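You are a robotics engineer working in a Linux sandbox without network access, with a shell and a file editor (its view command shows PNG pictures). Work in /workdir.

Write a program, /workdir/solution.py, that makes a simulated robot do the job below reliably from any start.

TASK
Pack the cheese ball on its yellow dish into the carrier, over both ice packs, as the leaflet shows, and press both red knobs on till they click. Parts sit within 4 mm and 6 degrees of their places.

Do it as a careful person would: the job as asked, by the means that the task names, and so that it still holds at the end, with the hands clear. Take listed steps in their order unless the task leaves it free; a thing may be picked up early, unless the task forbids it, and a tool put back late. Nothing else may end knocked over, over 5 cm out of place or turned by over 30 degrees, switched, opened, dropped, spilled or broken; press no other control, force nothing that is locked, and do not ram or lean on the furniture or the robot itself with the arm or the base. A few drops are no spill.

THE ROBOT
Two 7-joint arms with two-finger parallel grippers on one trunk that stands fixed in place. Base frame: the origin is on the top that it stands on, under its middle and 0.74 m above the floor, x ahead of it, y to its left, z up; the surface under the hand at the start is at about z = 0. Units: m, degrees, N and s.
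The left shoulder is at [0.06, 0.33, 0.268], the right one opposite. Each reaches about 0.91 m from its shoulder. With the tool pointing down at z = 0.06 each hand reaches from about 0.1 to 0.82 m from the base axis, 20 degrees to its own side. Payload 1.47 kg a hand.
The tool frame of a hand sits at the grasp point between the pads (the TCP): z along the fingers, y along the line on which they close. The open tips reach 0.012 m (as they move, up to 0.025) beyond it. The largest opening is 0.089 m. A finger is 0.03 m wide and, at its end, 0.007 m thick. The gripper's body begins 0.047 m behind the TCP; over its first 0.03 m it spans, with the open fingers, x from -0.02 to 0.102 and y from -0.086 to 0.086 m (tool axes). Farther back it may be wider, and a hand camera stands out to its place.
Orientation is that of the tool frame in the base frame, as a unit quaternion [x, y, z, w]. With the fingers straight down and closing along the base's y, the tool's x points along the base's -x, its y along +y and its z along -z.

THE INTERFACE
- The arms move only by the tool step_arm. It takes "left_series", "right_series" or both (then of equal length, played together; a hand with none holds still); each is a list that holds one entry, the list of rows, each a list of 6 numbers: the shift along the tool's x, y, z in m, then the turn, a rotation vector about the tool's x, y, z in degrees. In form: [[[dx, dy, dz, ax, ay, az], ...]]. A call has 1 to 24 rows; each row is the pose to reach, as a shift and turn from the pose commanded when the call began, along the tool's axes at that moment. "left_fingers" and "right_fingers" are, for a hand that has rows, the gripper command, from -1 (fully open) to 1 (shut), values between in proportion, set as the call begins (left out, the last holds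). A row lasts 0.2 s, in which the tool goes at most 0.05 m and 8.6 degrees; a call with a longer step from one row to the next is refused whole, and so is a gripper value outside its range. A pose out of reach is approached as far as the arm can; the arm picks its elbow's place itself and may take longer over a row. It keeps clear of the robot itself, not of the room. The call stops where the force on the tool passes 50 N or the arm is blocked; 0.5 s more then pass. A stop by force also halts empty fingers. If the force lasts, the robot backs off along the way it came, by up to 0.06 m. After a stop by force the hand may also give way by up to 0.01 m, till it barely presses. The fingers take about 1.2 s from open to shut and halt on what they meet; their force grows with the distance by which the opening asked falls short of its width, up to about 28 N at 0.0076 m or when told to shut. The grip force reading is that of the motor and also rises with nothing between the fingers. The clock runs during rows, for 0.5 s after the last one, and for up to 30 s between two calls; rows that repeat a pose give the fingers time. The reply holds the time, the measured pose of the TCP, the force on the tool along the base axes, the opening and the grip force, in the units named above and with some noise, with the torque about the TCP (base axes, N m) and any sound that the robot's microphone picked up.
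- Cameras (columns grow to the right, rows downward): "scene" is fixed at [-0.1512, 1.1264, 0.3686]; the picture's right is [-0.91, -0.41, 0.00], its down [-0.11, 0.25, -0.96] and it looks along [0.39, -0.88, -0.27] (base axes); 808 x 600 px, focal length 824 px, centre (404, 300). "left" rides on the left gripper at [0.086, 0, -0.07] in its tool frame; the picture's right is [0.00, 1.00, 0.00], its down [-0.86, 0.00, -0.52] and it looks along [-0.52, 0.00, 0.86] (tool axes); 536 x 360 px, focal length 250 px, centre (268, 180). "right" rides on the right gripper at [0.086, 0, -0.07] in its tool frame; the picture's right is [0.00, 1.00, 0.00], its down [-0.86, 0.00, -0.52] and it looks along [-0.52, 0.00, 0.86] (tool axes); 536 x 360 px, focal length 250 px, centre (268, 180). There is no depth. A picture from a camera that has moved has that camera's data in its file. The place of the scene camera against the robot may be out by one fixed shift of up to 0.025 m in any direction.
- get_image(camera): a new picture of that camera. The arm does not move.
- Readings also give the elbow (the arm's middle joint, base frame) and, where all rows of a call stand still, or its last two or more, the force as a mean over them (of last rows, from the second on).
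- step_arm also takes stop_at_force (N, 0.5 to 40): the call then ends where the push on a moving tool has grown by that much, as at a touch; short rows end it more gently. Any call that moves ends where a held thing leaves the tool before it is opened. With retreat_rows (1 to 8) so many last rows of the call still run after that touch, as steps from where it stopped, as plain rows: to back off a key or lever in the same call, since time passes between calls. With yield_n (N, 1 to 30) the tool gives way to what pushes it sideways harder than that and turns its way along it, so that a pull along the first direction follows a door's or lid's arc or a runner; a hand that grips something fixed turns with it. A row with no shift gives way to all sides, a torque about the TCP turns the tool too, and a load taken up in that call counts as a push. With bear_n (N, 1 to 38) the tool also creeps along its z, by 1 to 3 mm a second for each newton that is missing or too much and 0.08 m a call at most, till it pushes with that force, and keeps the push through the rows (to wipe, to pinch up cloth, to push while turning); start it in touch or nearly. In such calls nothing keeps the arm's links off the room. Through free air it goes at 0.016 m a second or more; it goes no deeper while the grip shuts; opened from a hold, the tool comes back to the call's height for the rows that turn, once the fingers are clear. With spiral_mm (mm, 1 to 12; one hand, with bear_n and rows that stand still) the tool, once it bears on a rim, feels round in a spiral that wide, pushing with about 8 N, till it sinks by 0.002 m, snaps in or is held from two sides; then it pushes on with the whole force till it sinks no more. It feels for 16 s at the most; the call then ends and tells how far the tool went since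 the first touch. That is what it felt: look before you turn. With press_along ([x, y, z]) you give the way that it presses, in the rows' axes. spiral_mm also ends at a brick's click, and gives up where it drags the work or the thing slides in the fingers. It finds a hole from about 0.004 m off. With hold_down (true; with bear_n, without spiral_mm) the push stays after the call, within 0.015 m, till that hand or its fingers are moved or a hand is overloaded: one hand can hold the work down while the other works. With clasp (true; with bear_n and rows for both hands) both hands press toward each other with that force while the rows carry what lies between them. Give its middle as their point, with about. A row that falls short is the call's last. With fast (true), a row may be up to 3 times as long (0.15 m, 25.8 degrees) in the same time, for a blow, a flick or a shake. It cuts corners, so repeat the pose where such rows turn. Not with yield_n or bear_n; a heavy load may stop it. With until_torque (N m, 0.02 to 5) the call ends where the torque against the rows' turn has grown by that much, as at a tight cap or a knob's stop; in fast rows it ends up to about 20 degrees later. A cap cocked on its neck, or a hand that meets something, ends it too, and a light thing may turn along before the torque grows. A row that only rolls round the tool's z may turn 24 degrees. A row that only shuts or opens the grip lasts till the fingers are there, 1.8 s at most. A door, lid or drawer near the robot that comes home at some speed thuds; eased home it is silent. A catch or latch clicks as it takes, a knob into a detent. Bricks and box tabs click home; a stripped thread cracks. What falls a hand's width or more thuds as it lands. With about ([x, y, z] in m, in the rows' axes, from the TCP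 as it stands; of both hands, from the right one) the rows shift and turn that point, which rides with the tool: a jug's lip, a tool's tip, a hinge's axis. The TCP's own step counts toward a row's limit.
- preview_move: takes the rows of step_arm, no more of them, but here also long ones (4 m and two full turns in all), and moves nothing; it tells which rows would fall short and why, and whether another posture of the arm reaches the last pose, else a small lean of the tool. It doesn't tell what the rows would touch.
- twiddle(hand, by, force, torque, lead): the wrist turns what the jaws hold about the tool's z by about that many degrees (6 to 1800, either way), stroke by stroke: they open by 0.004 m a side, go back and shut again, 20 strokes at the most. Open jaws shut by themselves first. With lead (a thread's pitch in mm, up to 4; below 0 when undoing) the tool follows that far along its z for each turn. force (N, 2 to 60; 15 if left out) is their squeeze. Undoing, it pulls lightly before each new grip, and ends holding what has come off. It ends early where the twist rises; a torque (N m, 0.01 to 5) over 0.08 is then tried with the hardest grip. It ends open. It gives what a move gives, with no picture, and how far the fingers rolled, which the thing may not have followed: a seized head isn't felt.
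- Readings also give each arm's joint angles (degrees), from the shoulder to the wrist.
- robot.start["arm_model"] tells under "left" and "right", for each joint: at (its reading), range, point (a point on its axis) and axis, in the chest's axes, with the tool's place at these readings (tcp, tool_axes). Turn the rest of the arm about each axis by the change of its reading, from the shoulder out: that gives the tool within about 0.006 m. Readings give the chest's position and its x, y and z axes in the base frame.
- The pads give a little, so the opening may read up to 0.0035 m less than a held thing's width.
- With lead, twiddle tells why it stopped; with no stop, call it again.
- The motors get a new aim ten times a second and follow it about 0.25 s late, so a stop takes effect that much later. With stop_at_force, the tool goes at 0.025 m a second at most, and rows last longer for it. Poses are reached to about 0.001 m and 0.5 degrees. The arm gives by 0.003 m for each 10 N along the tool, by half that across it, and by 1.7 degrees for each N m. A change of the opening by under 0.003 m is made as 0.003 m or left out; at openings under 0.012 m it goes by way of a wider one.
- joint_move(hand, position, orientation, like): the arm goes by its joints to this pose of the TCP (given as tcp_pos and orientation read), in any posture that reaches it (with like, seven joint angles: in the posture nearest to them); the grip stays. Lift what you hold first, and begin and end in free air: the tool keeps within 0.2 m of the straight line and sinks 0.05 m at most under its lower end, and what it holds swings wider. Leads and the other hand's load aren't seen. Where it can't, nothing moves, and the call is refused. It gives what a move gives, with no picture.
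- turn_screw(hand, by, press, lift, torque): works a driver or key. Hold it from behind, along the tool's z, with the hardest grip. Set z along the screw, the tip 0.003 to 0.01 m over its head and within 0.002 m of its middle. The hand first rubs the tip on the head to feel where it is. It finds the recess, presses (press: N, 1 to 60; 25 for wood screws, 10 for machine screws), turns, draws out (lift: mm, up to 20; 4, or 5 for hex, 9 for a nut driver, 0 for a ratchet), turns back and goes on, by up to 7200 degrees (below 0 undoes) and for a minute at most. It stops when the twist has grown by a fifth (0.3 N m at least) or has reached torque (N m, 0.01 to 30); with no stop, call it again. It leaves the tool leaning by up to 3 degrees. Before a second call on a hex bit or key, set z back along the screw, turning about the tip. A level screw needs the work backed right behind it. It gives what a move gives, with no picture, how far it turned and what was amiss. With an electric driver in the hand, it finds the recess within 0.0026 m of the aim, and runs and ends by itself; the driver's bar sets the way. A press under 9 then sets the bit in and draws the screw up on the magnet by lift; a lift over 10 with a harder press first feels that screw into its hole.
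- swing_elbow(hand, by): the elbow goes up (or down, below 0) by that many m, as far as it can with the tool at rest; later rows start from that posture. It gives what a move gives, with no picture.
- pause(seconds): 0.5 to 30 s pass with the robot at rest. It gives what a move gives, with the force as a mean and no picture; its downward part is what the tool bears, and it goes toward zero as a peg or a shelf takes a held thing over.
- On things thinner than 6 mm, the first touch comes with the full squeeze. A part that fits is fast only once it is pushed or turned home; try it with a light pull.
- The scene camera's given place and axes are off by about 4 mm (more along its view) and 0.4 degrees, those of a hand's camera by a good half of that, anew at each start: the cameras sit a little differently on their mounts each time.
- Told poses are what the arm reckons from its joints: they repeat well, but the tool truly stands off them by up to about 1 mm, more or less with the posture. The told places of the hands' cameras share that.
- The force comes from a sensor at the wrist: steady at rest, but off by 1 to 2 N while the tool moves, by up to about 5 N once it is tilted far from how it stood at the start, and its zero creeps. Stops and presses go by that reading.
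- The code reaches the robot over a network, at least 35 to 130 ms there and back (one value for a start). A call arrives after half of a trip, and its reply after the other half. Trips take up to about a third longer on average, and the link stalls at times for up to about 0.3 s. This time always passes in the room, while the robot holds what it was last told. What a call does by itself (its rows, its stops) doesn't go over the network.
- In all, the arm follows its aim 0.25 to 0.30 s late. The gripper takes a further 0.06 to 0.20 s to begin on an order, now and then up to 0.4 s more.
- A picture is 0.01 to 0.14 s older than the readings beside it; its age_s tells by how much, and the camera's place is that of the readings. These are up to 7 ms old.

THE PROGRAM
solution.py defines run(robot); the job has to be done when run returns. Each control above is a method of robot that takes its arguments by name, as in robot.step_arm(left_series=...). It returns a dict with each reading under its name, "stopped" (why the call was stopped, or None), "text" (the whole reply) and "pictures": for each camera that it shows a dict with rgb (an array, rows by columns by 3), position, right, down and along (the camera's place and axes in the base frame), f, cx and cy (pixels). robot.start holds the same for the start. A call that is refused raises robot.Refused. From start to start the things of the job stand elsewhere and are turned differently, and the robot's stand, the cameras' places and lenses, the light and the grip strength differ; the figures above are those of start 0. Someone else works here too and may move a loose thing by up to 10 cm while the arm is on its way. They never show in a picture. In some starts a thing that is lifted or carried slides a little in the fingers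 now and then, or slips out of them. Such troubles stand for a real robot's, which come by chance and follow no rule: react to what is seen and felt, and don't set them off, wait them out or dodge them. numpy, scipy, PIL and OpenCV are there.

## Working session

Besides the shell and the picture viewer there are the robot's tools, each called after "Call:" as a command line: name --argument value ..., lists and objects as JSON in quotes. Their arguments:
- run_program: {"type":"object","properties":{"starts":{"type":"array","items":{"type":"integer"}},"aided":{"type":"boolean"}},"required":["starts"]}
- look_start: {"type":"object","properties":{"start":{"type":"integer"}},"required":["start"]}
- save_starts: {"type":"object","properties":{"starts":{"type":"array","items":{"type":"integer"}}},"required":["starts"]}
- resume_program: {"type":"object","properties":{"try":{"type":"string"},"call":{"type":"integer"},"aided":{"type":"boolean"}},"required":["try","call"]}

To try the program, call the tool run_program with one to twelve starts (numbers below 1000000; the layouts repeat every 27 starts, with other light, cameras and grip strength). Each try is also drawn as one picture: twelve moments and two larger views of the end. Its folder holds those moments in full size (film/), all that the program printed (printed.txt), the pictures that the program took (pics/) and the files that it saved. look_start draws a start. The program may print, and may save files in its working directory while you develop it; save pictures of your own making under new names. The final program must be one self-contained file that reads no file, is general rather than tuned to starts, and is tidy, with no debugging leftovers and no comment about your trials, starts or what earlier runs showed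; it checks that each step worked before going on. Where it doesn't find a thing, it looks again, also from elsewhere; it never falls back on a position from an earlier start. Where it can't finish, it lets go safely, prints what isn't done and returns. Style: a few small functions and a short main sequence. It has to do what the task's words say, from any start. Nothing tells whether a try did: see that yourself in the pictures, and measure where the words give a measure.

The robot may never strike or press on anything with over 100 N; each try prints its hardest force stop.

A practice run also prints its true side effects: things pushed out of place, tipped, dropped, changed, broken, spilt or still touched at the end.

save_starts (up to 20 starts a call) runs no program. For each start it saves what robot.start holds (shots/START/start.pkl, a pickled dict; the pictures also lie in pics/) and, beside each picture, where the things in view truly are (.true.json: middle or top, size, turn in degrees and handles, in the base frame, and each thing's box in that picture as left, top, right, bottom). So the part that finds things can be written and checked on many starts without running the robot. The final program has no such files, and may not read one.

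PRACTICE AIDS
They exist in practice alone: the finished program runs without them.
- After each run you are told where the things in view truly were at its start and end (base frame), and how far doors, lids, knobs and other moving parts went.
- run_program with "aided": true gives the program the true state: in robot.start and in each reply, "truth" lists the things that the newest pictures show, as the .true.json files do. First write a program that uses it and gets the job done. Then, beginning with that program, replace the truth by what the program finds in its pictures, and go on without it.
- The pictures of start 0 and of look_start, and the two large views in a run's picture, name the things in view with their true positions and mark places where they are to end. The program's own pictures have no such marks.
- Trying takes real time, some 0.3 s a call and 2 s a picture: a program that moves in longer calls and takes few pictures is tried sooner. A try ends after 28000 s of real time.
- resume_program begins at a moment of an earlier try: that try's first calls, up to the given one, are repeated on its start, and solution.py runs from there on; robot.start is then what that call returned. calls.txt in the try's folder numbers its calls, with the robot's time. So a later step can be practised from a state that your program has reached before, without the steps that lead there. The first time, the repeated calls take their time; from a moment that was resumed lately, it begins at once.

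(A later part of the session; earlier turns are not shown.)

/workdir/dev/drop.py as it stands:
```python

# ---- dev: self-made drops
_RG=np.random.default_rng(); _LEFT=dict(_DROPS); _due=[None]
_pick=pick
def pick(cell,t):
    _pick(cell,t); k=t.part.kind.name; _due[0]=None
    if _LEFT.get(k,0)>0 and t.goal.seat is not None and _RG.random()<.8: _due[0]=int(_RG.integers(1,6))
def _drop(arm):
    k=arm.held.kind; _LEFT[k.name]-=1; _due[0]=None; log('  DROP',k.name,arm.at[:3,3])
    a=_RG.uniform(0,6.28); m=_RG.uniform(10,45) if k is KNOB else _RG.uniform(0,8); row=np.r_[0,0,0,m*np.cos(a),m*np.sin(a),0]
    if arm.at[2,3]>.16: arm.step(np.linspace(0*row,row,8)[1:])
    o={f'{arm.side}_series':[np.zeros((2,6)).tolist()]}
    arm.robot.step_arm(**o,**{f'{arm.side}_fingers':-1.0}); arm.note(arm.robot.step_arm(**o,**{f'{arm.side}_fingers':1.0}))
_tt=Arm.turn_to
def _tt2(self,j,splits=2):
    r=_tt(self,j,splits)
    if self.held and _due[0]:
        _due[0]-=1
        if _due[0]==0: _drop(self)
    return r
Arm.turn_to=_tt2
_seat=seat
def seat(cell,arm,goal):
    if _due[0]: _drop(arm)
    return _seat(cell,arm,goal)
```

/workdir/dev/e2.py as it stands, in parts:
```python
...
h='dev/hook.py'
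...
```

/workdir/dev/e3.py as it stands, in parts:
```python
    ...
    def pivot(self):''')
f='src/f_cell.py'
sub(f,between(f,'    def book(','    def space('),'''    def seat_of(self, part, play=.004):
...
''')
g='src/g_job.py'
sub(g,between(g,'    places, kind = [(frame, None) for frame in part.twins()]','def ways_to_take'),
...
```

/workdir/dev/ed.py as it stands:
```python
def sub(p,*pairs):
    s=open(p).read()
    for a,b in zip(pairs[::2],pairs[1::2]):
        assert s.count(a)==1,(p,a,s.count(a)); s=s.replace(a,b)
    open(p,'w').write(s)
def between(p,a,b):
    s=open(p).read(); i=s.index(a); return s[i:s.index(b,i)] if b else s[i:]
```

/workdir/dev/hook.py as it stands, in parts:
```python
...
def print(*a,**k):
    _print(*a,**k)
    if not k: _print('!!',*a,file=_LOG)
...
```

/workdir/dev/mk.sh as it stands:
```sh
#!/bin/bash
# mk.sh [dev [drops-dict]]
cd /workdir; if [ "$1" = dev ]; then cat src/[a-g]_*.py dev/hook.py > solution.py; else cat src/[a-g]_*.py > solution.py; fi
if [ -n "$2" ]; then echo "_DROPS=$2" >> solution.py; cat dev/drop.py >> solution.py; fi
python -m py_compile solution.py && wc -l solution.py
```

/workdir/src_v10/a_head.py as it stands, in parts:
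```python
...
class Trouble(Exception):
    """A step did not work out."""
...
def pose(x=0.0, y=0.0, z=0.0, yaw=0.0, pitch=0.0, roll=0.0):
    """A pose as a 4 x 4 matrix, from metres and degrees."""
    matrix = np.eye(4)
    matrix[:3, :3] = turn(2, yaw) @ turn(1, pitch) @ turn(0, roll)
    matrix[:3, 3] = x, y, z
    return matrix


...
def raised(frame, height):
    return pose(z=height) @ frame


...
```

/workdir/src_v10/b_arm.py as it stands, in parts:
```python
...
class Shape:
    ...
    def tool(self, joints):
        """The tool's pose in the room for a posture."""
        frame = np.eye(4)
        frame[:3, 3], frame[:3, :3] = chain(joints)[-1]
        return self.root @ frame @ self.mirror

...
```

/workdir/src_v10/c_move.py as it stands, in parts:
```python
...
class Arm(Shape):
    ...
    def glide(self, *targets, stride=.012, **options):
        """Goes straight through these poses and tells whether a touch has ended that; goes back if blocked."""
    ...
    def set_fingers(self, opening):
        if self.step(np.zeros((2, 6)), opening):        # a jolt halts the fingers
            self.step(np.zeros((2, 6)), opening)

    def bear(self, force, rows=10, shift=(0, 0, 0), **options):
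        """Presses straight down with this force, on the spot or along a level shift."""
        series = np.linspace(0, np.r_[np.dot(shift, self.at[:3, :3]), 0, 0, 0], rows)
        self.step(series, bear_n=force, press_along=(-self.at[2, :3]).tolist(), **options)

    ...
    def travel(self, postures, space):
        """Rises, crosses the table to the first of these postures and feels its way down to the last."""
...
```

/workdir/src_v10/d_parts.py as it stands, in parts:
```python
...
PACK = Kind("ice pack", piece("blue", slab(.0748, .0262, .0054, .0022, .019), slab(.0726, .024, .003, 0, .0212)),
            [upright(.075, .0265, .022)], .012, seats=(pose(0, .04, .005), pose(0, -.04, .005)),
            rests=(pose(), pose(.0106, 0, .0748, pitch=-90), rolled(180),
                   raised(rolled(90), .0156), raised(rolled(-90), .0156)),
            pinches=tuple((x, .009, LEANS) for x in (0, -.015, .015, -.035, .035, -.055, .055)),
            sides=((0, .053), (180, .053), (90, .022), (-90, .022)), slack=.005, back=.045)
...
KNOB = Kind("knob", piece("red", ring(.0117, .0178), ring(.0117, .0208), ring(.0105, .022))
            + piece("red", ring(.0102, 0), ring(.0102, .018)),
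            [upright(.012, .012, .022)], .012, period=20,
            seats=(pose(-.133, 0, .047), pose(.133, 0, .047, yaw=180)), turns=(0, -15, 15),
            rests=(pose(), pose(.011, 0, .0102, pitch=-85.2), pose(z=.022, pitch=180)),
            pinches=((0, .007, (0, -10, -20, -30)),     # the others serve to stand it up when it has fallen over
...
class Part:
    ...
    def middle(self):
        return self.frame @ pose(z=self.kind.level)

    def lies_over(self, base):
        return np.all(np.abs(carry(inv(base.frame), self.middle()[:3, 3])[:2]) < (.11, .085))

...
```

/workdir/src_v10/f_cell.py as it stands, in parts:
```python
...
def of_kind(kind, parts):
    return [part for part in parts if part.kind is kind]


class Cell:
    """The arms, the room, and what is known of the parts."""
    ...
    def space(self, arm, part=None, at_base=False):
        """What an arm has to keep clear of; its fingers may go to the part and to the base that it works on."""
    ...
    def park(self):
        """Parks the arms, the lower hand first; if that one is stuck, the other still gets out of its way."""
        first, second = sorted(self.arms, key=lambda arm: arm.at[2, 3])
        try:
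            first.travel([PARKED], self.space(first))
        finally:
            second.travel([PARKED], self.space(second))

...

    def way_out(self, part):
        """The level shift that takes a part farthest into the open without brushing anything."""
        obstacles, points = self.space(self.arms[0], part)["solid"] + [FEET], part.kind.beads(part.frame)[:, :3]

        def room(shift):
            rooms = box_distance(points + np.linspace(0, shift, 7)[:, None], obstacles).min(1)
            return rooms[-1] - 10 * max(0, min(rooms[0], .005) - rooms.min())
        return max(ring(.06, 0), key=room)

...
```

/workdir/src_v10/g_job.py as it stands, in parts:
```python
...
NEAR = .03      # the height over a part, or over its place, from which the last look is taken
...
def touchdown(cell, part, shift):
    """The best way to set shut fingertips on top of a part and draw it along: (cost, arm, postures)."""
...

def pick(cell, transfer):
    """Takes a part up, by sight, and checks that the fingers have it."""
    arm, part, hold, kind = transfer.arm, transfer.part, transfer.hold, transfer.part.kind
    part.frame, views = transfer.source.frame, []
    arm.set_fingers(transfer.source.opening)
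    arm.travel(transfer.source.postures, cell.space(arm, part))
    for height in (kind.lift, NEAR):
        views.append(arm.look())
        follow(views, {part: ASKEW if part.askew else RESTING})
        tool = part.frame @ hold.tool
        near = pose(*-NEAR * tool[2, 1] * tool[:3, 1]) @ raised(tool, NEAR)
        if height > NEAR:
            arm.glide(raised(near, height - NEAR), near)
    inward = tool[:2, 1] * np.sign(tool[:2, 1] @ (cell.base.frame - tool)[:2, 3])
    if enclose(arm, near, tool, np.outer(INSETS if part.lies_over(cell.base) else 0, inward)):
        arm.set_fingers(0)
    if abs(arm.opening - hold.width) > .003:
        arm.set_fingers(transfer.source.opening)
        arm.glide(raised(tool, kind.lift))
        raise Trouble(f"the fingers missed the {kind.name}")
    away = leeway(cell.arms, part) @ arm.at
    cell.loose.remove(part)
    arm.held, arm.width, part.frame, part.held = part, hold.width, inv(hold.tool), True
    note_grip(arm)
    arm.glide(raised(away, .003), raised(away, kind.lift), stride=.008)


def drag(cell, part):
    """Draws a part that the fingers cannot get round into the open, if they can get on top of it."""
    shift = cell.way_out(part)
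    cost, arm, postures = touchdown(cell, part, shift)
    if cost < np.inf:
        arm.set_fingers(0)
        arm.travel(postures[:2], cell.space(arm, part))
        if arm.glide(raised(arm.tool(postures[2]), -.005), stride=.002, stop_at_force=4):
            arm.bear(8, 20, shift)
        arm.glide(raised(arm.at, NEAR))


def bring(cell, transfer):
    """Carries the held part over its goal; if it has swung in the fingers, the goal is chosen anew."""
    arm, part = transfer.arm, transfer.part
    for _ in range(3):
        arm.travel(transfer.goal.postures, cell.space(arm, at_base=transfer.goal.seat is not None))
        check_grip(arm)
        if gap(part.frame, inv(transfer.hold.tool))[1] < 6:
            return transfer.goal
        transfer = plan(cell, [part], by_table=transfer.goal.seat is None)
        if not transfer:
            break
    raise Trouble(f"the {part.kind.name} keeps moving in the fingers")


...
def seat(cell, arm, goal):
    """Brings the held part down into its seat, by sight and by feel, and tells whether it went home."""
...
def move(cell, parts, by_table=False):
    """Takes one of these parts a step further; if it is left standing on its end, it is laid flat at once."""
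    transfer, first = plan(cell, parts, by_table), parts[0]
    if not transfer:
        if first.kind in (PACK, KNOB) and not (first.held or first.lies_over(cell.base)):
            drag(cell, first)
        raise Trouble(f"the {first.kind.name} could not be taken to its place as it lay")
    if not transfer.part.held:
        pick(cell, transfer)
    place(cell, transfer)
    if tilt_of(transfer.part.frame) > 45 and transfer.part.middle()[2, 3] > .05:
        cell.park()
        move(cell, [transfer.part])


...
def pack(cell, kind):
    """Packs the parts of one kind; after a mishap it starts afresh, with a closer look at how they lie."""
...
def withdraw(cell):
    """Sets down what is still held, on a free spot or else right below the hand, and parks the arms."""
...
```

```bash
cd /workdir && grep -n "pickle\|open(\|_SPY\|log(" solution.py | cut -c1-90; cat runs/041_start446/printed.txt; grep -v "s \(joint_move\|step_arm\|pause\|get_image\)$" runs/041_start446/calls.txt | head; ls runs/041_start446/pics | wc -l; ls runs/041_start446/film
```

```text
736:                light = np.log(self.rgb[..., :2].sum(2) + 20)
941:            votes += eye[2] / np.linalg.norm(eye) * np.clip(np.log(np.nanmedian(detail
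Trying again: the shelf is not where it was.
The carrier is packed.
174
00_0s.png
01_25s.png
02_60s.png
03_84s.png
04_114s.png
05_145s.png
06_198s.png
07_251s.png
08_313s.png
09_389s.png
10_509s.png
11_600s.png
```

View /workdir/runs/041_start446/film.png

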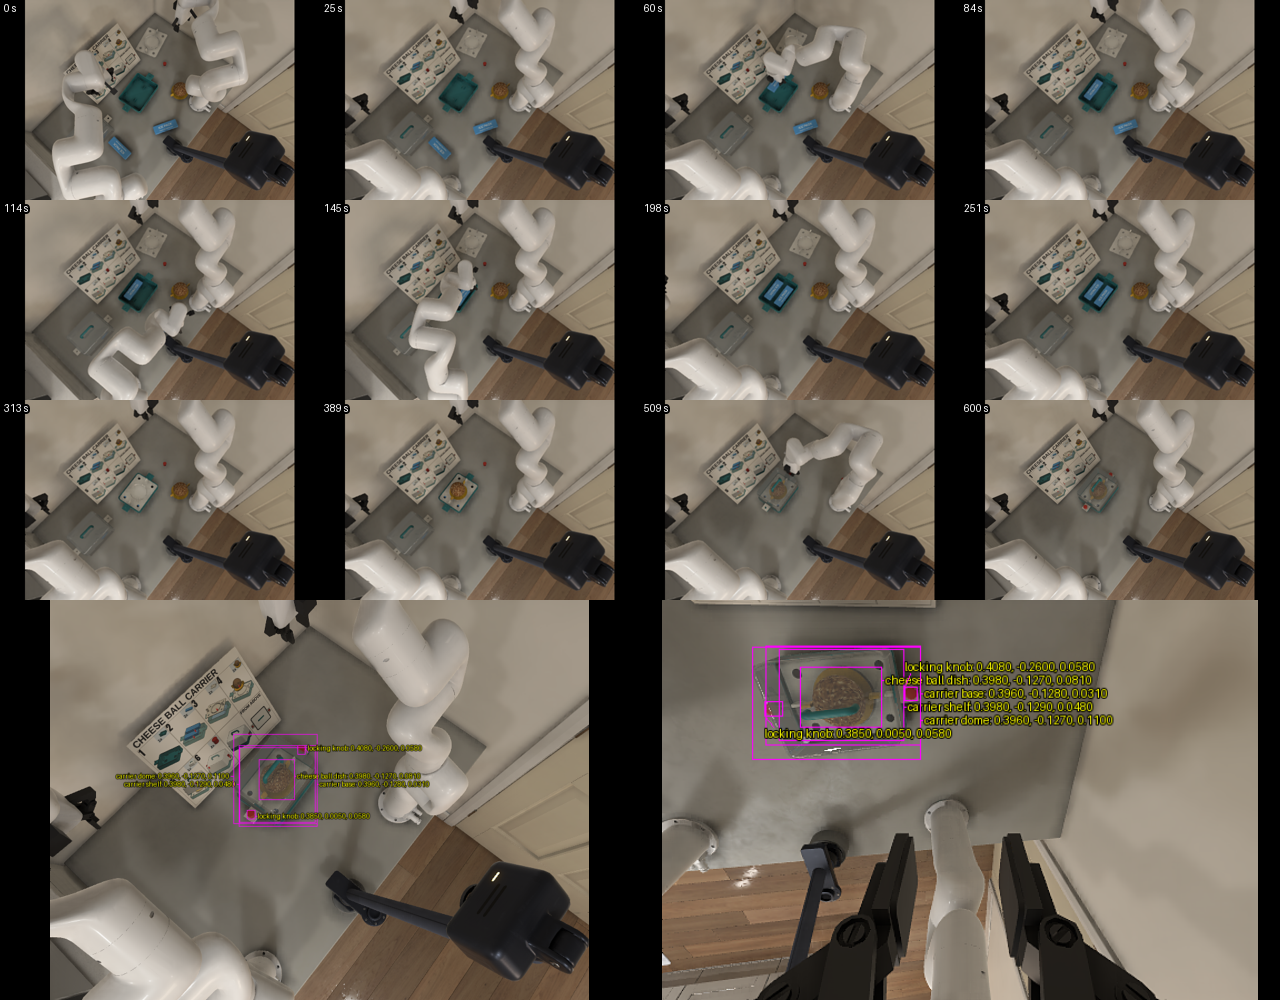

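```bash
cd /workdir && python - <<'E'
L=[l.split() for l in open('runs/041_start446/calls.txt') if l[0].isdigit()]
t=0; out=[]
for n,s,_,name in L:
    s=float(s)
    if name!='pause': out.append(f"{n}{'J' if name[0]=='j' else 'S' if name[0]=='s' else 'i'}"+(f":{s-t:.1f}" if name[0]=='s' else ''))
    t=s
print(' '.join(o for o in out if 'J' not in o))
E
grep -h "hardest\|over the limit\|passed\|50 N" runs/0[34]*/log.txt | head -5; grep -n "bear_n" runs/040_start4*/log.txt | awk -F"bear_n': " '{print $2}' | cut -c1-60 | sort | uniq -c | sort -rn | head -20
```

```text
8i 11i 14i 17i 18S:4.7 21S:5.7 23i 24S:1.7 26i 27S:3.0 28S:2.2 30i 31S:2.6 35S:5.4 37i 39i 40S:4.0 42i 43S:4.6 44S:1.2 45S:3.7 47i 53i 56i 57S:1.6 60i 63i 64S:8.4 67S:5.7 69i 70S:1.7 72i 73S:3.1 74S:2.1 76i 77S:2.7 81S:5.4 83i 85i 86S:3.9 88i 89S:4.7 90S:1.3 91S:3.6 93i 98S:2.4 101i 104i 107i 110i 111S:3.6 114S:4.8 116i 117S:2.1 119i 125i 128i 129S:1.9 132i 135i 138S:4.2 140i 143S:4.2 145i 148S:4.2 150i 154S:7.5 157S:4.7 159i 160S:2.0 162i 163S:3.1 164S:1.8 166i 167S:3.1 171S:3.5 173i 175i 176S:3.9 178i 179S:4.8 180S:1.7 181S:1.4 182S:3.2 184i 190i 193i 194S:1.9 197i 200i 201S:3.2 204S:4.7 206i 207S:2.1 209i 210S:3.1 211S:1.8 213i 214S:3.3 217S:3.3 219i 221i 222S:3.1 224i 225S:4.7 226S:1.4 227S:3.3 229i 233S:1.8 236i 239i 242i 245i 246S:2.8 249S:3.6 251i 252S:2.5 254i 255S:3.1 256S:1.8 258i 259S:3.9 262S:1.9 264i 266i 267S:4.5 269i 270S:5.1 271S:0.7 272S:1.4 273S:3.9 275i 278S:2.1 281i 284i 287i 290i 291S:4.5 294S:5.5 296i 297S:1.7 299i 300S:3.1 301S:1.8 303i 304S:2.7 307S:3.8 309i 311i 312S:2.3 314i 315S:3.2 316S:3.7 317S:2.6 318S:2.7 319S:2.6 320S:1.4 321S:2.7 327i 330i 331S:1.9 334i 337i 338S:4.2 342S:5.5 344i 345S:1.7 347i 348S:3.1 349S:1.9 351i 352S:2.7 356S:4.4 358i 360i 361S:2.3 363i 364S:3.3 365S:3.7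 366S:2.6 367S:2.7 368S:2.6 369S:1.5 370S:2.6
264 530.4 step r [0.3129, -0.1027, 0.0602] F [-0.1, -0.7, -0.6] M [0.11, -0.02, 0.01] w 0.0576 0.0 {'stop_at_force': 8} ['stopped in row 5 (right hand): the force on the tool passed its limit at 50 N (the readings are from after the']
4 7.1 join r [0.3025, -0.5861, 0.4041] q [-12, -25, -30, 108, -3, 94, 75] 43.9 de 107 F [0.7, 0.6, -1.0]  ['stopped (right hand): the force on the tool passed its limit at 50 N (the readings are from after the stop); t']
     24 2} 
     23 12} 
     18 24} ['heard: snap']
     10 8, 'yield_n': 1} 
      5 37} ['heard: snap']
      5 24} 
      1 12} ['heard: snap']
```

```bash
cd /workdir && cat > solution.py <<'E'
def run(robot):
    print([l for l in robot.start["text"].split("\n") if "stop" in l or "hardest" in l or "right_tcp" in l or "left_tcp" in l or "width" in l])
E
```

```text
(no output)
```

Call:
resume_program --try "041_start446" --call 271

```text
start 446: the program ran to its end; ended at 434 s after 0 calls; force stops 1, the hardest at 50 N; side effects: keep dome is still touched; picture: runs/042_start446/film.png
truly, at the start (base frame, m): carrier base middle [0.396, -0.125, 0.031], turned -84.0 degrees; ice pack middle [0.122, -0.066, 0.011], turned -120.0 degrees; ice pack middle [0.252, 0.209, 0.011], turned -2.0 degrees; carrier shelf middle [0.59, -0.48, 0.018], turned -75.0 degrees; cheese ball dish middle [0.198, -0.308, 0.047], turned 72.0 degrees; carrier dome middle [0.436, 0.256, 0.068], turned -90.0 degrees; locking knob middle [0.403, -0.4, 0.011], turned 72.0 degrees; leaflet middle [0.65, -0.109, 0.133], turned -90.0 degrees
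truly, at the end (base frame, m): carrier base middle [0.397, -0.127, 0.031], turned -85.0 degrees; carrier shelf middle [0.398, -0.128, 0.048], turned 95.0 degrees; cheese ball dish middle [0.399, -0.127, 0.081], turned 96.0 degrees; carrier dome middle [0.397, -0.126, 0.11], turned -85.0 degrees; locking knob middle [0.403, -0.4, 0.011], turned 72.0 degrees; locking knob middle [0.131, -0.472, 0.011], turned 54.0 degrees; leaflet middle [0.65, -0.109, 0.133], turned -90.0 degrees
['left_tcp_pos: [0.3962, -0.1207, 0.1851]', 'left_gripper_width: 0.0291', 'right_tcp_pos: [0.4174, -0.2858, 0.5849]', 'right_gripper_width: 0.089', 'stops so far: 1, the hardest at 50 N', 'stopped in row 1 (left hand): the force on the tool passed its limit at 50 N (the readings are from after the stop); the commanded pose is now the measured one']
```

```bash
cd /workdir && bash dev/mk.sh && cmp solution.py sol_v10.txt && echo restored
```

```text
1605 solution.py
restored
```

View /tmp/p.png

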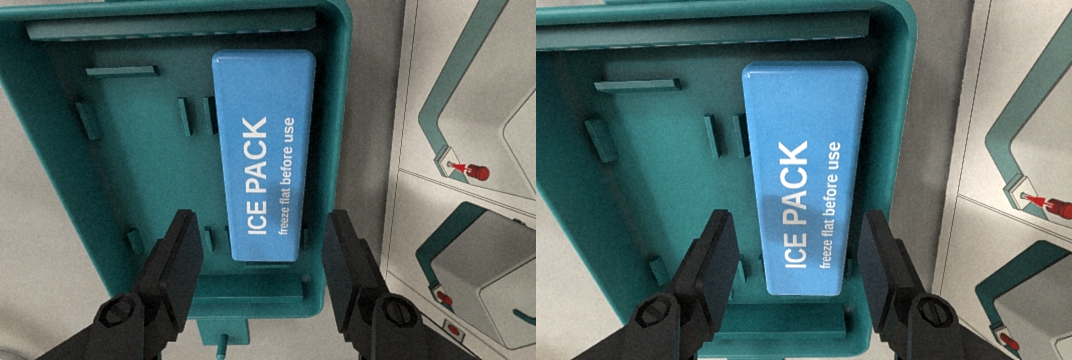

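```bash
cd /workdir && python - <<'E'
import sys; sys.path.insert(0,'dev')
from ed import *
sub('src/f_cell.py',
'''    def way_out(self, part):
''','''    def way_home(self, part):
        """The level shift that takes a part to the nearest of its free seats."""
        homes = [self.base.frame @ seat.frame for seat in of_kind(part.kind, self.todo)]
        return min(((home - part.middle())[:3, 3] * (1, 1, 0) for home in homes), key=np.linalg.norm)

    def way_out(self, part):
''')
old=between('src/g_job.py','def drag(cell, part):','def bring(')
sub('src/g_job.py',old,'',
'''def pick(cell, transfer):
''','''def drag(cell, part):
    """Draws a part that the fingers cannot get round into the open or, within the base, toward its seat."""
    shift = cell.way_home(part) if part.lies_over(cell.base) else cell.way_out(part)
    cost, arm, postures = touchdown(cell, part, shift)
    if cost < np.inf:
        arm.set_fingers(0)
        arm.travel(postures[:2], cell.space(arm, part))
        if arm.glide(raised(arm.tool(postures[2]), -.018), stride=.002, stop_at_force=4):
            arm.bear(8, 20, shift)
        arm.glide(arm.at @ pose(z=-NEAR), raised(arm.at @ pose(z=-NEAR), NEAR))


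def pick(cell, transfer):
''',
'''        arm.glide(raised(tool, kind.lift))
        raise Trouble(f"the fingers missed the {kind.name}")
''','''        arm.glide(raised(tool, kind.lift))
        if kind is PACK and part.lies_over(cell.base):
            cell.park()
            drag(cell, part)
        raise Trouble(f"the fingers missed the {kind.name}")
''',
'''        if first.kind in (PACK, KNOB) and not (first.held or first.lies_over(cell.base)):
''','''        if not first.held and (first.kind is PACK or (first.kind is KNOB and not first.lies_over(cell.base))):
''')
sub('src/g_job.py','arm.glide(arm.at @ pose(z=-NEAR), raised(arm.at @ pose(z=-NEAR), NEAR))','arm.glide(raised(arm.at, NEAR))')
E
bash dev/mk.sh dev; cat >> solution.py <<'E'
_move=move; _n=[0]
def move(cell,parts,by_table=False):
    _n[0]+=1
    if _n[0]==1: raise Trouble('test')
    return _move(cell,parts,by_table)
def _run(robot):
    cell=Cell(robot); pack(cell,PACK); withdraw(cell)
E
sed -n 100,112p runs/040_start430/log.txt | cut -c1-110
```

```text
1713 solution.py
  FIT6 ice pack held share 0.73 moved [ 0.3 -0.  -0.4] [ 0.  -0.   0.1] 
  FIT6 base share 0.85 moved [4.9 0.8 0.2] [ 0.  -0.   0.4] 
106 183.8 step l [0.4555, -0.0777, 0.1009] F [-0.4, 0.3, -0.1] M [-0.07, -0.05, 0.0] w 0.0324 1.9 {'stop_at_fo
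107 185.6 step l [0.4555, -0.0775, 0.1006] F [0.1, 0.1, -0.1] M [-0.03, 0.0, 0.0] w 0.0524 0.1 {'left_fingers'
!! Trying again: the ice pack slipped out of the fingers.
108 186.8 join l [0.4558, -0.0774, 0.2102] q [35, 20, 12, 95, -4, 65, 133] 2.4 de 3 F [-0.2, 0.0, -0.1]  
109 188.8 join l [0.5248, 0.107, 0.4088] q [55, 14, -31, 72, -2, 97, 67] 3.0 de 3 F [-0.3, 0.0, 0.3]  
110 190.9 join l [0.4175, 0.2862, 0.5848] q [79, 6, -76, 50, -3, 128, 2] 4.5 de 6 F [0.1, 0.3, 0.0]  
111 192.5 step l [0.4175, 0.2861, 0.5846] F [0.3, 0.1, 0.1] M [-0.02, 0.03, 0.01] w 0.0883 0.1 {'left_fingers'
112 193.7 join l [0.5035, 0.2782, 0.6311] q [78, 6, -74, 50, -4, 106, 2] 6.2 de 7 F [-1.7, -0.3, 0.3]  
114 get_image left shot 21
115 196.1 join l [0.4177, 0.2853, 0.585] q [78, 5, -72, 51, -4, 128, 3] 8.0 de 11 F [0.0, 0.0, 0.3]  
117 get_image left shot 22
```

Call:
resume_program --try "040_start430" --call 110

```text
start 430: the program ran to its end; ended at 1339 s after 591 calls; force stops 0; side effects: none; picture: runs/043_start430/film.png
truly, at the start (base frame, m): carrier base middle [0.416, -0.081, 0.031], turned -95.0 degrees; ice pack middle [0.184, -0.138, 0.011], turned 155.0 degrees; ice pack middle [0.07, 0.18, 0.011], turned 61.0 degrees; carrier shelf middle [0.584, -0.485, 0.018], turned -123.0 degrees; cheese ball dish middle [0.226, -0.368, 0.047], turned 175.0 degrees; carrier dome middle [0.385, 0.295, 0.068], turned -63.0 degrees; locking knob middle [0.353, -0.504, 0.011], turned -50.0 degrees; locking knob middle [0.305, -0.555, 0.011], turned 5.0 degrees; leaflet middle [0.645, -0.082, 0.133], turned -90.0 degrees
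truly, at the end (base frame, m): carrier base middle [0.416, -0.081, 0.031], turned -96.0 degrees; ice pack middle [0.456, -0.086, 0.016], turned -96.0 degrees; ice pack middle [0.377, -0.077, 0.016], turned -96.0 degrees; carrier shelf middle [0.584, -0.485, 0.018], turned -123.0 degrees; cheese ball dish middle [0.226, -0.368, 0.047], turned 175.0 degrees; carrier dome middle [0.385, 0.295, 0.068], turned -63.0 degrees; locking knob middle [0.353, -0.504, 0.011], turned -50.0 degrees; locking knob middle [0.305, -0.555, 0.011], turned 5.0 degrees
truly, parts that move: microwave time dial turns from 0 (shut) to 330 (open) degrees: 0 at the start, 0 to 0 on the way, 0 at the end; microwave start button slides from 0 (shut) to 2 (open) mm: -0 at the start, -0 to -0 on the way, -0 at the end; microwave stop button slides from 0 (shut) to 2 (open) mm: -0 at the start, -0 to -0 on the way, -0 at the end; microwave door turns from 0 (shut) to 100 (open) degrees: 0 at the start, 0 to 0 on the way, 0 at the end
Trying again: test.
Trying again: the fingers missed the ice pack.
Trying again: the ice pack slipped out of the fingers.
Trying again: the ice pack slipped out of the fingers.
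```

```bash
cd /workdir && d=$(ls -d runs/043*) && grep -n "!!\|=====\|IDENT\|bear_n" $d/log.txt | cut -c1-170 | head -30; grep -B2 -A2 "bear_n" $d/log.txt | cut -c1-170 | head -20
```

```text
40:!! Trying again: test.
93:  IDENT ice pack [20, 21] [([0.069, 0.18, -0.0], False, '')]
111:  IDENT ice pack [22, 23, 24] [([0.459, -0.069, 0.008], True, '')]
118:===== ice pack left cost 5.13 lean 0 x -0.0 w 0.053 goal tilt 0 open 0.057999999999999996 
119:===== ice pack left cost 5.13 lean 0 x -0.0 w 0.053 goal tilt 0 open 0.057999999999999996 
152:169 547.9 step l [0.4588, -0.0842, 0.055] F [1.3, 2.4, 8.3] M [0.1, -0.05, -0.02] w 0.0 21.9 {'bear_n': 8} 
154:!! Trying again: the fingers missed the ice pack.
211:  IDENT ice pack [37, 38] [([0.069, 0.181, -0.0], False, '')]
228:  IDENT ice pack [39, 40, 41] [([0.455, -0.079, 0.007], True, '')]
235:===== ice pack left cost 5.08 lean 0 x -0.0 w 0.053 goal tilt 0 open 0.057999999999999996 
236:===== ice pack left cost 5.08 lean 0 x -0.0 w 0.053 goal tilt 0 open 0.057999999999999996 
304:  IDENT ice pack [53, 54] [([0.069, 0.18, -0.0], False, '')]
306:===== ice pack right cost 0.8 lean 0 x -0.015 w 0.053 goal tilt 0 open 0.075 
325:!! Trying again: the ice pack slipped out of the fingers.
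352:  IDENT ice pack [62, 63, 64] [([0.288, -0.023, 0.021], False, '')]
359:===== ice pack left cost 5.32 lean -150 x 0.026 w 0.053 goal tilt 90 open 0.075 TO TABLE
360:===== ice pack left cost 5.32 lean -150 x 0.026 w 0.053 goal tilt 90 open 0.075 TO TABLE
377:!! Trying again: the ice pack slipped out of the fingers.
417:  IDENT ice pack [74, 75, 76] [([0.284, -0.03, 0.021], False, '')]
424:===== ice pack left cost 5.09 lean -150 x 0.011 w 0.053 goal tilt 90 open 0.075 TO TABLE
425:===== ice pack left cost 5.09 lean -150 x 0.011 w 0.053 goal tilt 90 open 0.075 TO TABLE
462:===== ice pack right cost 2.49 lean -30 x -0.046 w 0.053 goal tilt 0 open 0.075 TO TABLE
463:===== ice pack right cost 2.49 lean -30 x -0.046 w 0.053 goal tilt 0 open 0.075 TO TABLE
531:  IDENT ice pack [91, 92, 93] [([0.24, -0.019, -0.0], False, '')]
533:===== ice pack right cost 0.08 lean 0 x -0.0 w 0.053 goal tilt 0 open 0.075 
167 538.5 step l [0.4605, -0.0753, 0.0932] F [0.0, -0.1, -0.1] M [0.0, -0.02, 0.0] w 0.0 22.6 {'stop_at_force': 8} 
168 543.3 step l [0.4608, -0.0764, 0.0552] F [-0.1, -0.2, 0.0] M [0.01, -0.03, 0.0] w 0.0 22.3 {'stop_at_force': 4} ['stopped in row 21 (left hand): the force on the tool
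169 547.9 step l [0.4588, -0.0842, 0.055] F [1.3, 2.4, 8.3] M [0.1, -0.05, -0.02] w 0.0 21.9 {'bear_n': 8} 
170 549.3 step l [0.4555, -0.0849, 0.0795] F [-0.6, 0.1, -0.6] M [-0.03, -0.09, -0.01] w 0.0 22.6  
!! Trying again: the fingers missed the ice pack.
```

```bash
cd /workdir && bash dev/mk.sh && awk 'length>115' solution.py | wc -l && (python -m pyflakes solution.py 2>&1 | head -5); grep -n -i "start [0-9]\|trial\|earlier run\|debug\|truth\|TODO:" solution.py; cp solution.py sol_v11.txt; rm -rf src_v11; cp -r src src_v11; md5sum solution.py
```

```text
1613 solution.py
0
python3.13: No module named pyflakes
164dfc000faca819ef7c940919e35bc8  solution.py
```

Call:
run_program --starts '[447,448,449,450,451,452,453,454,455,456,457,458]'

```text
start 447: the program ran to its end; ended at 534 s after 334 calls; force stops 0; side effects: none; picture: runs/044_start447/film.png
truly, at the start (base frame, m): carrier base middle [0.376, -0.109, 0.031], turned -92.0 degrees; ice pack middle [0.175, 0.117, 0.011], turned 172.0 degrees; ice pack middle [0.209, 0.279, 0.011], turned -31.0 degrees; carrier shelf middle [0.39, -0.484, 0.018], turned -43.0 degrees; cheese ball dish middle [0.182, -0.18, 0.047], turned 164.0 degrees; carrier dome middle [0.426, 0.263, 0.068], turned -88.0 degrees; locking knob middle [0.347, -0.3, 0.011], turned -36.0 degrees; leaflet middle [0.642, -0.124, 0.133], turned -91.0 degrees
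truly, at the end (base frame, m): carrier base middle [0.376, -0.108, 0.031], turned -92.0 degrees; ice pack middle [0.416, -0.111, 0.016], turned -92.0 degrees; carrier shelf middle [0.376, -0.11, 0.048], turned -92.0 degrees; cheese ball dish middle [0.376, -0.109, 0.081], turned 88.0 degrees; carrier dome middle [0.376, -0.11, 0.11], turned 88.0 degrees; locking knob middle [0.371, -0.241, 0.058], turned -173.0 degrees; locking knob middle [0.381, 0.024, 0.058], turned 151.0 degrees
The carrier is packed.

start 448: the program ran to its end; ended at 871 s after 534 calls; force stops 0; side effects: none; picture: runs/044_start448/film.png
truly, at the start (base frame, m): carrier base middle [0.367, 0.048, 0.031], turned -92.0 degrees; ice pack middle [0.225, 0.225, 0.011], turned 84.0 degrees; ice pack middle [0.16, 0.507, 0.011], turned 61.0 degrees; carrier shelf middle [0.508, -0.25, 0.018], turned 20.0 degrees; cheese ball dish middle [0.248, -0.381, 0.047], turned -79.0 degrees; carrier dome middle [0.389, 0.381, 0.068], turned -86.0 degrees; locking knob middle [0.291, -0.267, 0.011], turned 166.0 degrees; locking knob middle [0.282, -0.149, 0.011], turned -79.0 degrees; leaflet middle [0.635, 0.108, 0.133], turned -87.0 degrees
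truly, at the end (base frame, m): carrier base middle [0.367, 0.048, 0.031], turned -92.0 degrees; ice pack middle [0.407, 0.046, 0.016], turned 87.0 degrees; ice pack middle [0.327, 0.049, 0.016], turned -92.0 degrees; carrier shelf middle [0.367, 0.05, 0.048], turned 88.0 degrees; cheese ball dish middle [0.367, 0.048, 0.081], turned -93.0 degrees; carrier dome middle [0.367, 0.049, 0.11], turned 88.0 degrees; locking knob middle [0.361, -0.085, 0.058], turned 59.0 degrees; locking knob middle [0.372, 0.181, 0.058], turned 48.0 degrees
truly, parts that move: microwave time dial turns from 0 (shut) to 330 (open) degrees: 0 at the start, 0 to 0 on the way, 0 at the end
Trying again: the ice pack slipped out of the fingers.
Trying again: the ice pack slipped out of the fingers.
Trying again: the ice pack is not where it was.
The carrier is packed.

start 449: the program ran to its end; ended at 581 s after 368 calls; force stops 0; side effects: none; picture: runs/044_start449/film.png
truly, at the start (base frame, m): carrier base middle [0.394, 0.016, 0.031], turned -84.0 degrees; ice pack middle [0.226, 0.119, 0.011], turned 96.0 degrees; ice pack middle [0.225, 0.384, 0.011], turned -45.0 degrees; carrier shelf middle [0.255, -0.411, 0.018], turned -114.0 degrees; cheese ball dish middle [0.14, -0.068, 0.047], turned -67.0 degrees; carrier dome middle [0.572, 0.346, 0.068], turned -177.0 degrees; locking knob middle [0.256, -0.212, 0.011], turned 102.0 degrees; locking knob middle [0.352, -0.215, 0.011], turned -60.0 degrees; leaflet middle [0.625, -0.042, 0.133], turned -86.0 degrees
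truly, at the end (base frame, m): carrier base middle [0.394, 0.016, 0.031], turned -84.0 degrees; ice pack middle [0.434, 0.022, 0.016], turned 96.0 degrees; ice pack middle [0.355, 0.013, 0.016], turned 96.0 degrees; carrier shelf middle [0.394, 0.018, 0.048], turned -84.0 degrees; cheese ball dish middle [0.395, 0.017, 0.081], turned 96.0 degrees; carrier dome middle [0.395, 0.015, 0.11], turned 96.0 degrees; locking knob middle [0.38, 0.149, 0.058], turned 178.0 degrees; locking knob middle [0.408, -0.116, 0.058], turned -164.0 degrees
truly, parts that move: microwave time dial turns from 0 (shut) to 330 (open) degrees: 0 at the start, 0 to 0 on the way, 0 at the end
Trying again: the ice pack is not where it was.
The carrier is packed.

start 450: the program ran to its end; ended at 493 s after 327 calls; force stops 0; side effects: none; picture: runs/044_start450/film.png
truly, at the start (base frame, m): carrier base middle [0.409, -0.094, 0.031], turned -80.0 degrees; ice pack middle [0.199, -0.026, 0.011], turned 141.0 degrees; ice pack middle [0.074, 0.143, 0.011], turned -5.0 degrees; carrier shelf middle [0.413, -0.434, 0.018], turned -169.0 degrees; carrier dome middle [0.413, 0.293, 0.068], turned -87.0 degrees; locking knob middle [0.227, -0.18, 0.011], turned 172.0 degrees; locking knob middle [0.251, -0.246, 0.011], turned -136.0 degrees; leaflet middle [0.636, -0.104, 0.133], turned -90.0 degrees
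truly, at the end (base frame, m): carrier base middle [0.409, -0.095, 0.031], turned -80.0 degrees; ice pack middle [0.448, -0.088, 0.016], turned -80.0 degrees; carrier shelf middle [0.409, -0.096, 0.048], turned 100.0 degrees; cheese ball dish middle [0.409, -0.095, 0.081], turned 101.0 degrees; carrier dome middle [0.41, -0.095, 0.11], turned -80.0 degrees; locking knob middle [0.386, 0.036, 0.058], turned -30.0 degrees; locking knob middle [0.432, -0.226, 0.058], turned 63.0 degrees
The carrier is packed.

start 451: the program ran to its end; ended at 741 s after 442 calls; force stops 0; side effects: none; picture: runs/044_start451/film.png
truly, at the start (base frame, m): carrier base middle [0.409, -0.089, 0.031], turned -84.0 degrees; ice pack middle [0.241, 0.122, 0.011], turned -83.0 degrees; ice pack middle [0.099, 0.169, 0.011], turned 46.0 degrees; carrier shelf middle [0.38, -0.443, 0.018], turned 173.0 degrees; cheese ball dish middle [0.137, -0.128, 0.047], turned 26.0 degrees; carrier dome middle [0.467, 0.301, 0.068], turned -164.0 degrees; locking knob middle [0.418, -0.571, 0.011], turned 27.0 degrees; leaflet middle [0.634, -0.126, 0.133], turned -91.0 degrees
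truly, at the end (base frame, m): carrier base middle [0.412, -0.089, 0.031], turned -83.0 degrees; ice pack middle [0.371, -0.093, 0.016], turned 97.0 degrees; ice pack middle [0.452, -0.084, 0.016], turned -83.0 degrees; carrier shelf middle [0.412, -0.09, 0.048], turned 97.0 degrees; cheese ball dish middle [0.413, -0.089, 0.081], turned -83.0 degrees; carrier dome middle [0.412, -0.09, 0.11], turned 97.0 degrees; locking knob middle [0.397, 0.043, 0.058], turned -2.0 degrees; locking knob middle [0.427, -0.221, 0.058], turned -136.0 degrees
truly, parts that move: microwave start button slides from 0 (shut) to 2 (open) mm: -0 at the start, -0 to -0 on the way, -0 at the end
Trying again: there is no free way for the right arm.
Trying again: there is no free way for the right arm.
Trying again: there is no free way for the right arm.
Trying again: the ice pack slipped out of the fingers.
The carrier is packed.

start 452: the program ran to its end; ended at 525 s after 333 calls; force stops 0; side effects: none; picture: runs/044_start452/film.png
truly, at the start (base frame, m): carrier base middle [0.402, -0.002, 0.031], turned -91.0 degrees; ice pack middle [0.131, 0.113, 0.011], turned 84.0 degrees; ice pack middle [0.171, 0.317, 0.011], turned -73.0 degrees; carrier shelf middle [0.469, -0.429, 0.018], turned -165.0 degrees; cheese ball dish middle [0.193, -0.07, 0.047], turned 16.0 degrees; carrier dome middle [0.392, 0.356, 0.068], turned 108.0 degrees; locking knob middle [0.221, -0.447, 0.011], turned 90.0 degrees; locking knob middle [0.126, -0.227, 0.011], turned 123.0 degrees; leaflet middle [0.605, -0.05, 0.133], turned -89.0 degrees
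truly, at the end (base frame, m): carrier base middle [0.404, -0.003, 0.031], turned -91.0 degrees; ice pack middle [0.444, -0.005, 0.016], turned 89.0 degrees; carrier shelf middle [0.404, -0.004, 0.048], turned -91.0 degrees; cheese ball dish middle [0.405, -0.004, 0.081], turned -91.0 degrees; carrier dome middle [0.404, -0.003, 0.11], turned 89.0 degrees; locking knob middle [0.402, -0.136, 0.058], turned 19.0 degrees; locking knob middle [0.407, 0.13, 0.058], turned 173.0 degrees
truly, parts that move: microwave time dial turns from 0 (shut) to 330 (open) degrees: 0 at the start, 0 to 0 on the way, 0 at the end
The carrier is packed.

start 453: the program ran to its end; ended at 506 s after 328 calls; force stops 0; side effects: none; picture: runs/044_start453/film.png
truly, at the start (base frame, m): carrier base middle [0.418, -0.205, 0.031], turned -92.0 degrees; ice pack middle [0.24, -0.235, 0.011], turned -66.0 degrees; ice pack middle [0.13, 0.146, 0.011], turned 75.0 degrees; carrier shelf middle [0.533, -0.571, 0.018], turned 1.0 degrees; cheese ball dish middle [0.301, -0.476, 0.047], turned 69.0 degrees; carrier dome middle [0.395, 0.193, 0.068], turned -92.0 degrees; locking knob middle [0.081, -0.504, 0.011], turned -48.0 degrees; locking knob middle [0.302, -0.64, 0.011], turned -12.0 degrees; leaflet middle [0.633, -0.19, 0.133], turned -91.0 degrees
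truly, at the end (base frame, m): carrier base middle [0.417, -0.205, 0.031], turned -92.0 degrees; ice pack middle [0.457, -0.207, 0.016], turned 88.0 degrees; ice pack middle [0.378, -0.203, 0.016], turned -92.0 degrees; carrier shelf middle [0.418, -0.206, 0.048], turned 88.0 degrees; cheese ball dish middle [0.418, -0.206, 0.081], turned 88.0 degrees; carrier dome middle [0.417, -0.203, 0.11], turned -92.0 degrees; locking knob middle [0.422, -0.072, 0.058], turned 119.0 degrees; locking knob middle [0.413, -0.338, 0.058], turned -124.0 degrees
truly, parts that move: microwave time dial turns from 0 (shut) to 330 (open) degrees: 0 at the start, 0 to 0 on the way, 0 at the end; microwave stop button slides from 0 (shut) to 2 (open) mm: -0 at the start, -0 to -0 on the way, -0 at the end
The carrier is packed.

start 454: the program ran to its end; ended at 514 s after 335 calls; force stops 0; side effects: none; picture: runs/044_start454/film.png
truly, at the start (base frame, m): carrier base middle [0.31, 0.058, 0.031], turned -179.0 degrees; ice pack middle [0.203, 0.282, 0.011], turned 148.0 degrees; ice pack middle [0.156, 0.523, 0.011], turned 40.0 degrees; carrier shelf middle [0.447, -0.253, 0.018], turned -22.0 degrees; cheese ball dish middle [0.111, -0.15, 0.047], turned 105.0 degrees; carrier dome middle [0.473, 0.503, 0.068], turned 49.0 degrees; locking knob middle [0.234, -0.269, 0.011], turned 177.0 degrees; locking knob middle [0.317, -0.082, 0.011], turned 66.0 degrees; leaflet middle [0.602, 0.095, 0.133], turned -90.0 degrees
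truly, at the end (base frame, m): carrier base middle [0.311, 0.058, 0.031], turned -179.0 degrees; ice pack middle [0.311, 0.097, 0.016], turned -179.0 degrees; carrier shelf middle [0.312, 0.058, 0.048], turned -179.0 degrees; cheese ball dish middle [0.312, 0.058, 0.081], turned -179.0 degrees; carrier dome middle [0.31, 0.058, 0.11], turned -179.0 degrees; locking knob middle [0.178, 0.055, 0.058], turned -42.0 degrees; locking knob middle [0.444, 0.06, 0.058], turned 141.0 degrees
truly, parts that move: microwave time dial turns from 0 (shut) to 330 (open) degrees: 0 at the start, 0 to 0 on the way, 0 at the end; microwave start button slides from 0 (shut) to 2 (open) mm: -0 at the start, -0 to -0 on the way, -0 at the end; microwave stop button slides from 0 (shut) to 2 (open) mm: -0 at the start, -0 to -0 on the way, -0 at the end
The carrier is packed.

start 455: the program ran to its end; ended at 652 s after 431 calls; force stops 0; side effects: none; picture: runs/044_start455/film.png
truly, at the start (base frame, m): carrier base middle [0.402, 0.169, 0.031], turned 84.0 degrees; ice pack middle [0.208, 0.202, 0.011], turned -51.0 degrees; ice pack middle [0.243, 0.473, 0.011], turned 174.0 degrees; carrier shelf middle [0.446, -0.273, 0.018], turned -100.0 degrees; cheese ball dish middle [0.203, -0.132, 0.047], turned 157.0 degrees; carrier dome middle [0.529, 0.517, 0.068], turned 20.0 degrees; locking knob middle [0.211, -0.018, 0.011], turned 121.0 degrees; leaflet middle [0.637, 0.135, 0.133], turned -90.0 degrees
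truly, at the end (base frame, m): carrier base middle [0.402, 0.169, 0.031], turned 85.0 degrees; ice pack middle [0.441, 0.165, 0.016], turned -96.0 degrees; ice pack middle [0.363, 0.172, 0.016], turned -95.0 degrees; carrier shelf middle [0.402, 0.17, 0.048], turned -95.0 degrees; cheese ball dish middle [0.403, 0.169, 0.081], turned -95.0 degrees; carrier dome middle [0.403, 0.168, 0.11], turned -96.0 degrees; locking knob middle [0.39, 0.036, 0.058], turned 164.0 degrees; locking knob middle [0.414, 0.301, 0.058], turned -156.0 degrees
truly, parts that move: microwave time dial turns from 0 (shut) to 330 (open) degrees: 0 at the start, 0 to 0 on the way, 0 at the end
Trying again: the ice pack slipped out of the fingers.
Trying again: the dish slipped out of the fingers.
The carrier is packed.

start 456: the program ran to its end; ended at 492 s after 324 calls; force stops 0; side effects: none; picture: runs/044_start456/film.png
truly, at the start (base frame, m): carrier base middle [0.37, 0.053, 0.031], turned -94.0 degrees; ice pack middle [0.147, 0.041, 0.011], turned -99.0 degrees; ice pack middle [0.223, 0.386, 0.011], turned -23.0 degrees; carrier shelf middle [0.516, -0.344, 0.018], turned 118.0 degrees; cheese ball dish middle [0.272, -0.319, 0.047], turned -90.0 degrees; carrier dome middle [0.42, 0.384, 0.068], turned -88.0 degrees; locking knob middle [0.497, -0.088, 0.011], turned -82.0 degrees; locking knob middle [0.143, -0.231, 0.011], turned 39.0 degrees; leaflet middle [0.637, 0.099, 0.133], turned -87.0 degrees
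truly, at the end (base frame, m): carrier base middle [0.371, 0.054, 0.031], turned -95.0 degrees; ice pack middle [0.411, 0.051, 0.016], turned -95.0 degrees; ice pack middle [0.332, 0.058, 0.016], turned -95.0 degrees; carrier shelf middle [0.371, 0.056, 0.048], turned 85.0 degrees; cheese ball dish middle [0.371, 0.055, 0.081], turned -95.0 degrees; carrier dome middle [0.372, 0.053, 0.11], turned -95.0 degrees; locking knob middle [0.36, -0.078, 0.058], turned -137.0 degrees; locking knob middle [0.383, 0.187, 0.058], turned 104.0 degrees
truly, parts that move: microwave time dial turns from 0 (shut) to 330 (open) degrees: 0 at the start, 0 to 0 on the way, 0 at the end
The carrier is packed.

start 457: the program ran to its end; ended at 505 s after 327 calls; force stops 0; side effects: none; picture: runs/044_start457/film.png
truly, at the start (base frame, m): carrier base middle [0.416, -0.081, 0.031], turned -96.0 degrees; ice pack middle [0.183, -0.138, 0.011], turned 155.0 degrees; ice pack middle [0.07, 0.18, 0.011], turned 61.0 degrees; carrier shelf middle [0.584, -0.486, 0.018], turned -123.0 degrees; cheese ball dish middle [0.226, -0.368, 0.047], turned 175.0 degrees; carrier dome middle [0.385, 0.295, 0.068], turned -63.0 degrees; locking knob middle [0.353, -0.504, 0.011], turned -50.0 degrees; locking knob middle [0.304, -0.555, 0.011], turned 5.0 degrees; leaflet middle [0.645, -0.082, 0.133], turned -90.0 degrees
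truly, at the end (base frame, m): carrier base middle [0.416, -0.081, 0.031], turned -95.0 degrees; ice pack middle [0.455, -0.086, 0.016], turned -96.0 degrees; ice pack middle [0.378, -0.077, 0.016], turned 85.0 degrees; carrier shelf middle [0.416, -0.083, 0.048], turned -95.0 degrees; cheese ball dish middle [0.416, -0.081, 0.081], turned 85.0 degrees; carrier dome middle [0.416, -0.082, 0.11], turned 85.0 degrees; locking knob middle [0.404, -0.213, 0.058], turned -166.0 degrees; locking knob middle [0.429, 0.051, 0.058], turned 109.0 degrees
truly, parts that move: microwave time dial turns from 0 (shut) to 330 (open) degrees: 0 at the start, 0 to 0 on the way, 0 at the end
The carrier is packed.

start 458: the program ran to its end; ended at 615 s after 385 calls; force stops 0; side effects: none; picture: runs/044_start458/film.png
truly, at the start (base frame, m): carrier base middle [0.41, -0.197, 0.031], turned -83.0 degrees; ice pack middle [0.222, -0.064, 0.011], turned -74.0 degrees; ice pack middle [0.157, 0.154, 0.011], turned -23.0 degrees; carrier shelf middle [0.482, -0.544, 0.018], turned -106.0 degrees; cheese ball dish middle [0.235, -0.483, 0.047], turned 28.0 degrees; carrier dome middle [0.478, 0.162, 0.068], turned 176.0 degrees; locking knob middle [0.172, -0.274, 0.011], turned 46.0 degrees; locking knob middle [0.271, -0.752, 0.011], turned -159.0 degrees; leaflet middle [0.636, -0.204, 0.133], turned -90.0 degrees
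truly, at the end (base frame, m): carrier base middle [0.409, -0.197, 0.031], turned -83.0 degrees; ice pack middle [0.371, -0.202, 0.016], turned -83.0 degrees; ice pack middle [0.449, -0.192, 0.016], turned 97.0 degrees; carrier shelf middle [0.41, -0.198, 0.048], turned -83.0 degrees; cheese ball dish middle [0.411, -0.196, 0.081], turned -83.0 degrees; carrier dome middle [0.41, -0.198, 0.11], turned 98.0 degrees; locking knob middle [0.393, -0.065, 0.058], turned 104.0 degrees; locking knob middle [0.426, -0.329, 0.058], turned 37.0 degrees; microwave start button middle [0.3, 0.51, 0.219], slid to -0.0 (shut 0.0, open 0.002)
truly, parts that move: microwave start button slides from 0 (shut) to 2 (open) mm: -0 at the start, -0 to -0 on the way, -0 at the end
Trying again: the shelf is not where it was.
The carrier is packed.
```

```bash
cd /workdir && python - <<'E'
import cv2,glob,numpy as np
ims=[]
for s in range(447,459):
    best=None
    for f in sorted(glob.glob(f'runs/044_start{s}/pics/*.png')):
        if 'scene' in f: continue
        im=cv2.imread(f); h=cv2.cvtColor(im,cv2.COLOR_BGR2HSV)
        m=((abs(h[...,0].astype(int)-104)<7)&(h[...,1]>90)&(h[...,2]>70)).astype(np.uint8)
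        n,_,st,_=cv2.connectedComponentsWithStats(cv2.morphologyEx(m,cv2.MORPH_OPEN,np.ones((3,3))))
        a=sorted(st[1:,4],reverse=True)
        if len(a)>1 and a[1]>2500: best=im
    im=cv2.resize(best,None,fx=.6,fy=.6,interpolation=cv2.INTER_AREA); cv2.putText(im,str(s),(4,18),0,.6,(0,0,255),2); ims.append(im)
cv2.imwrite('dev/m.png',np.vstack([np.hstack(ims[i:i+4]) for i in (0,4,8)]))
E
```

```text
(no output)
```

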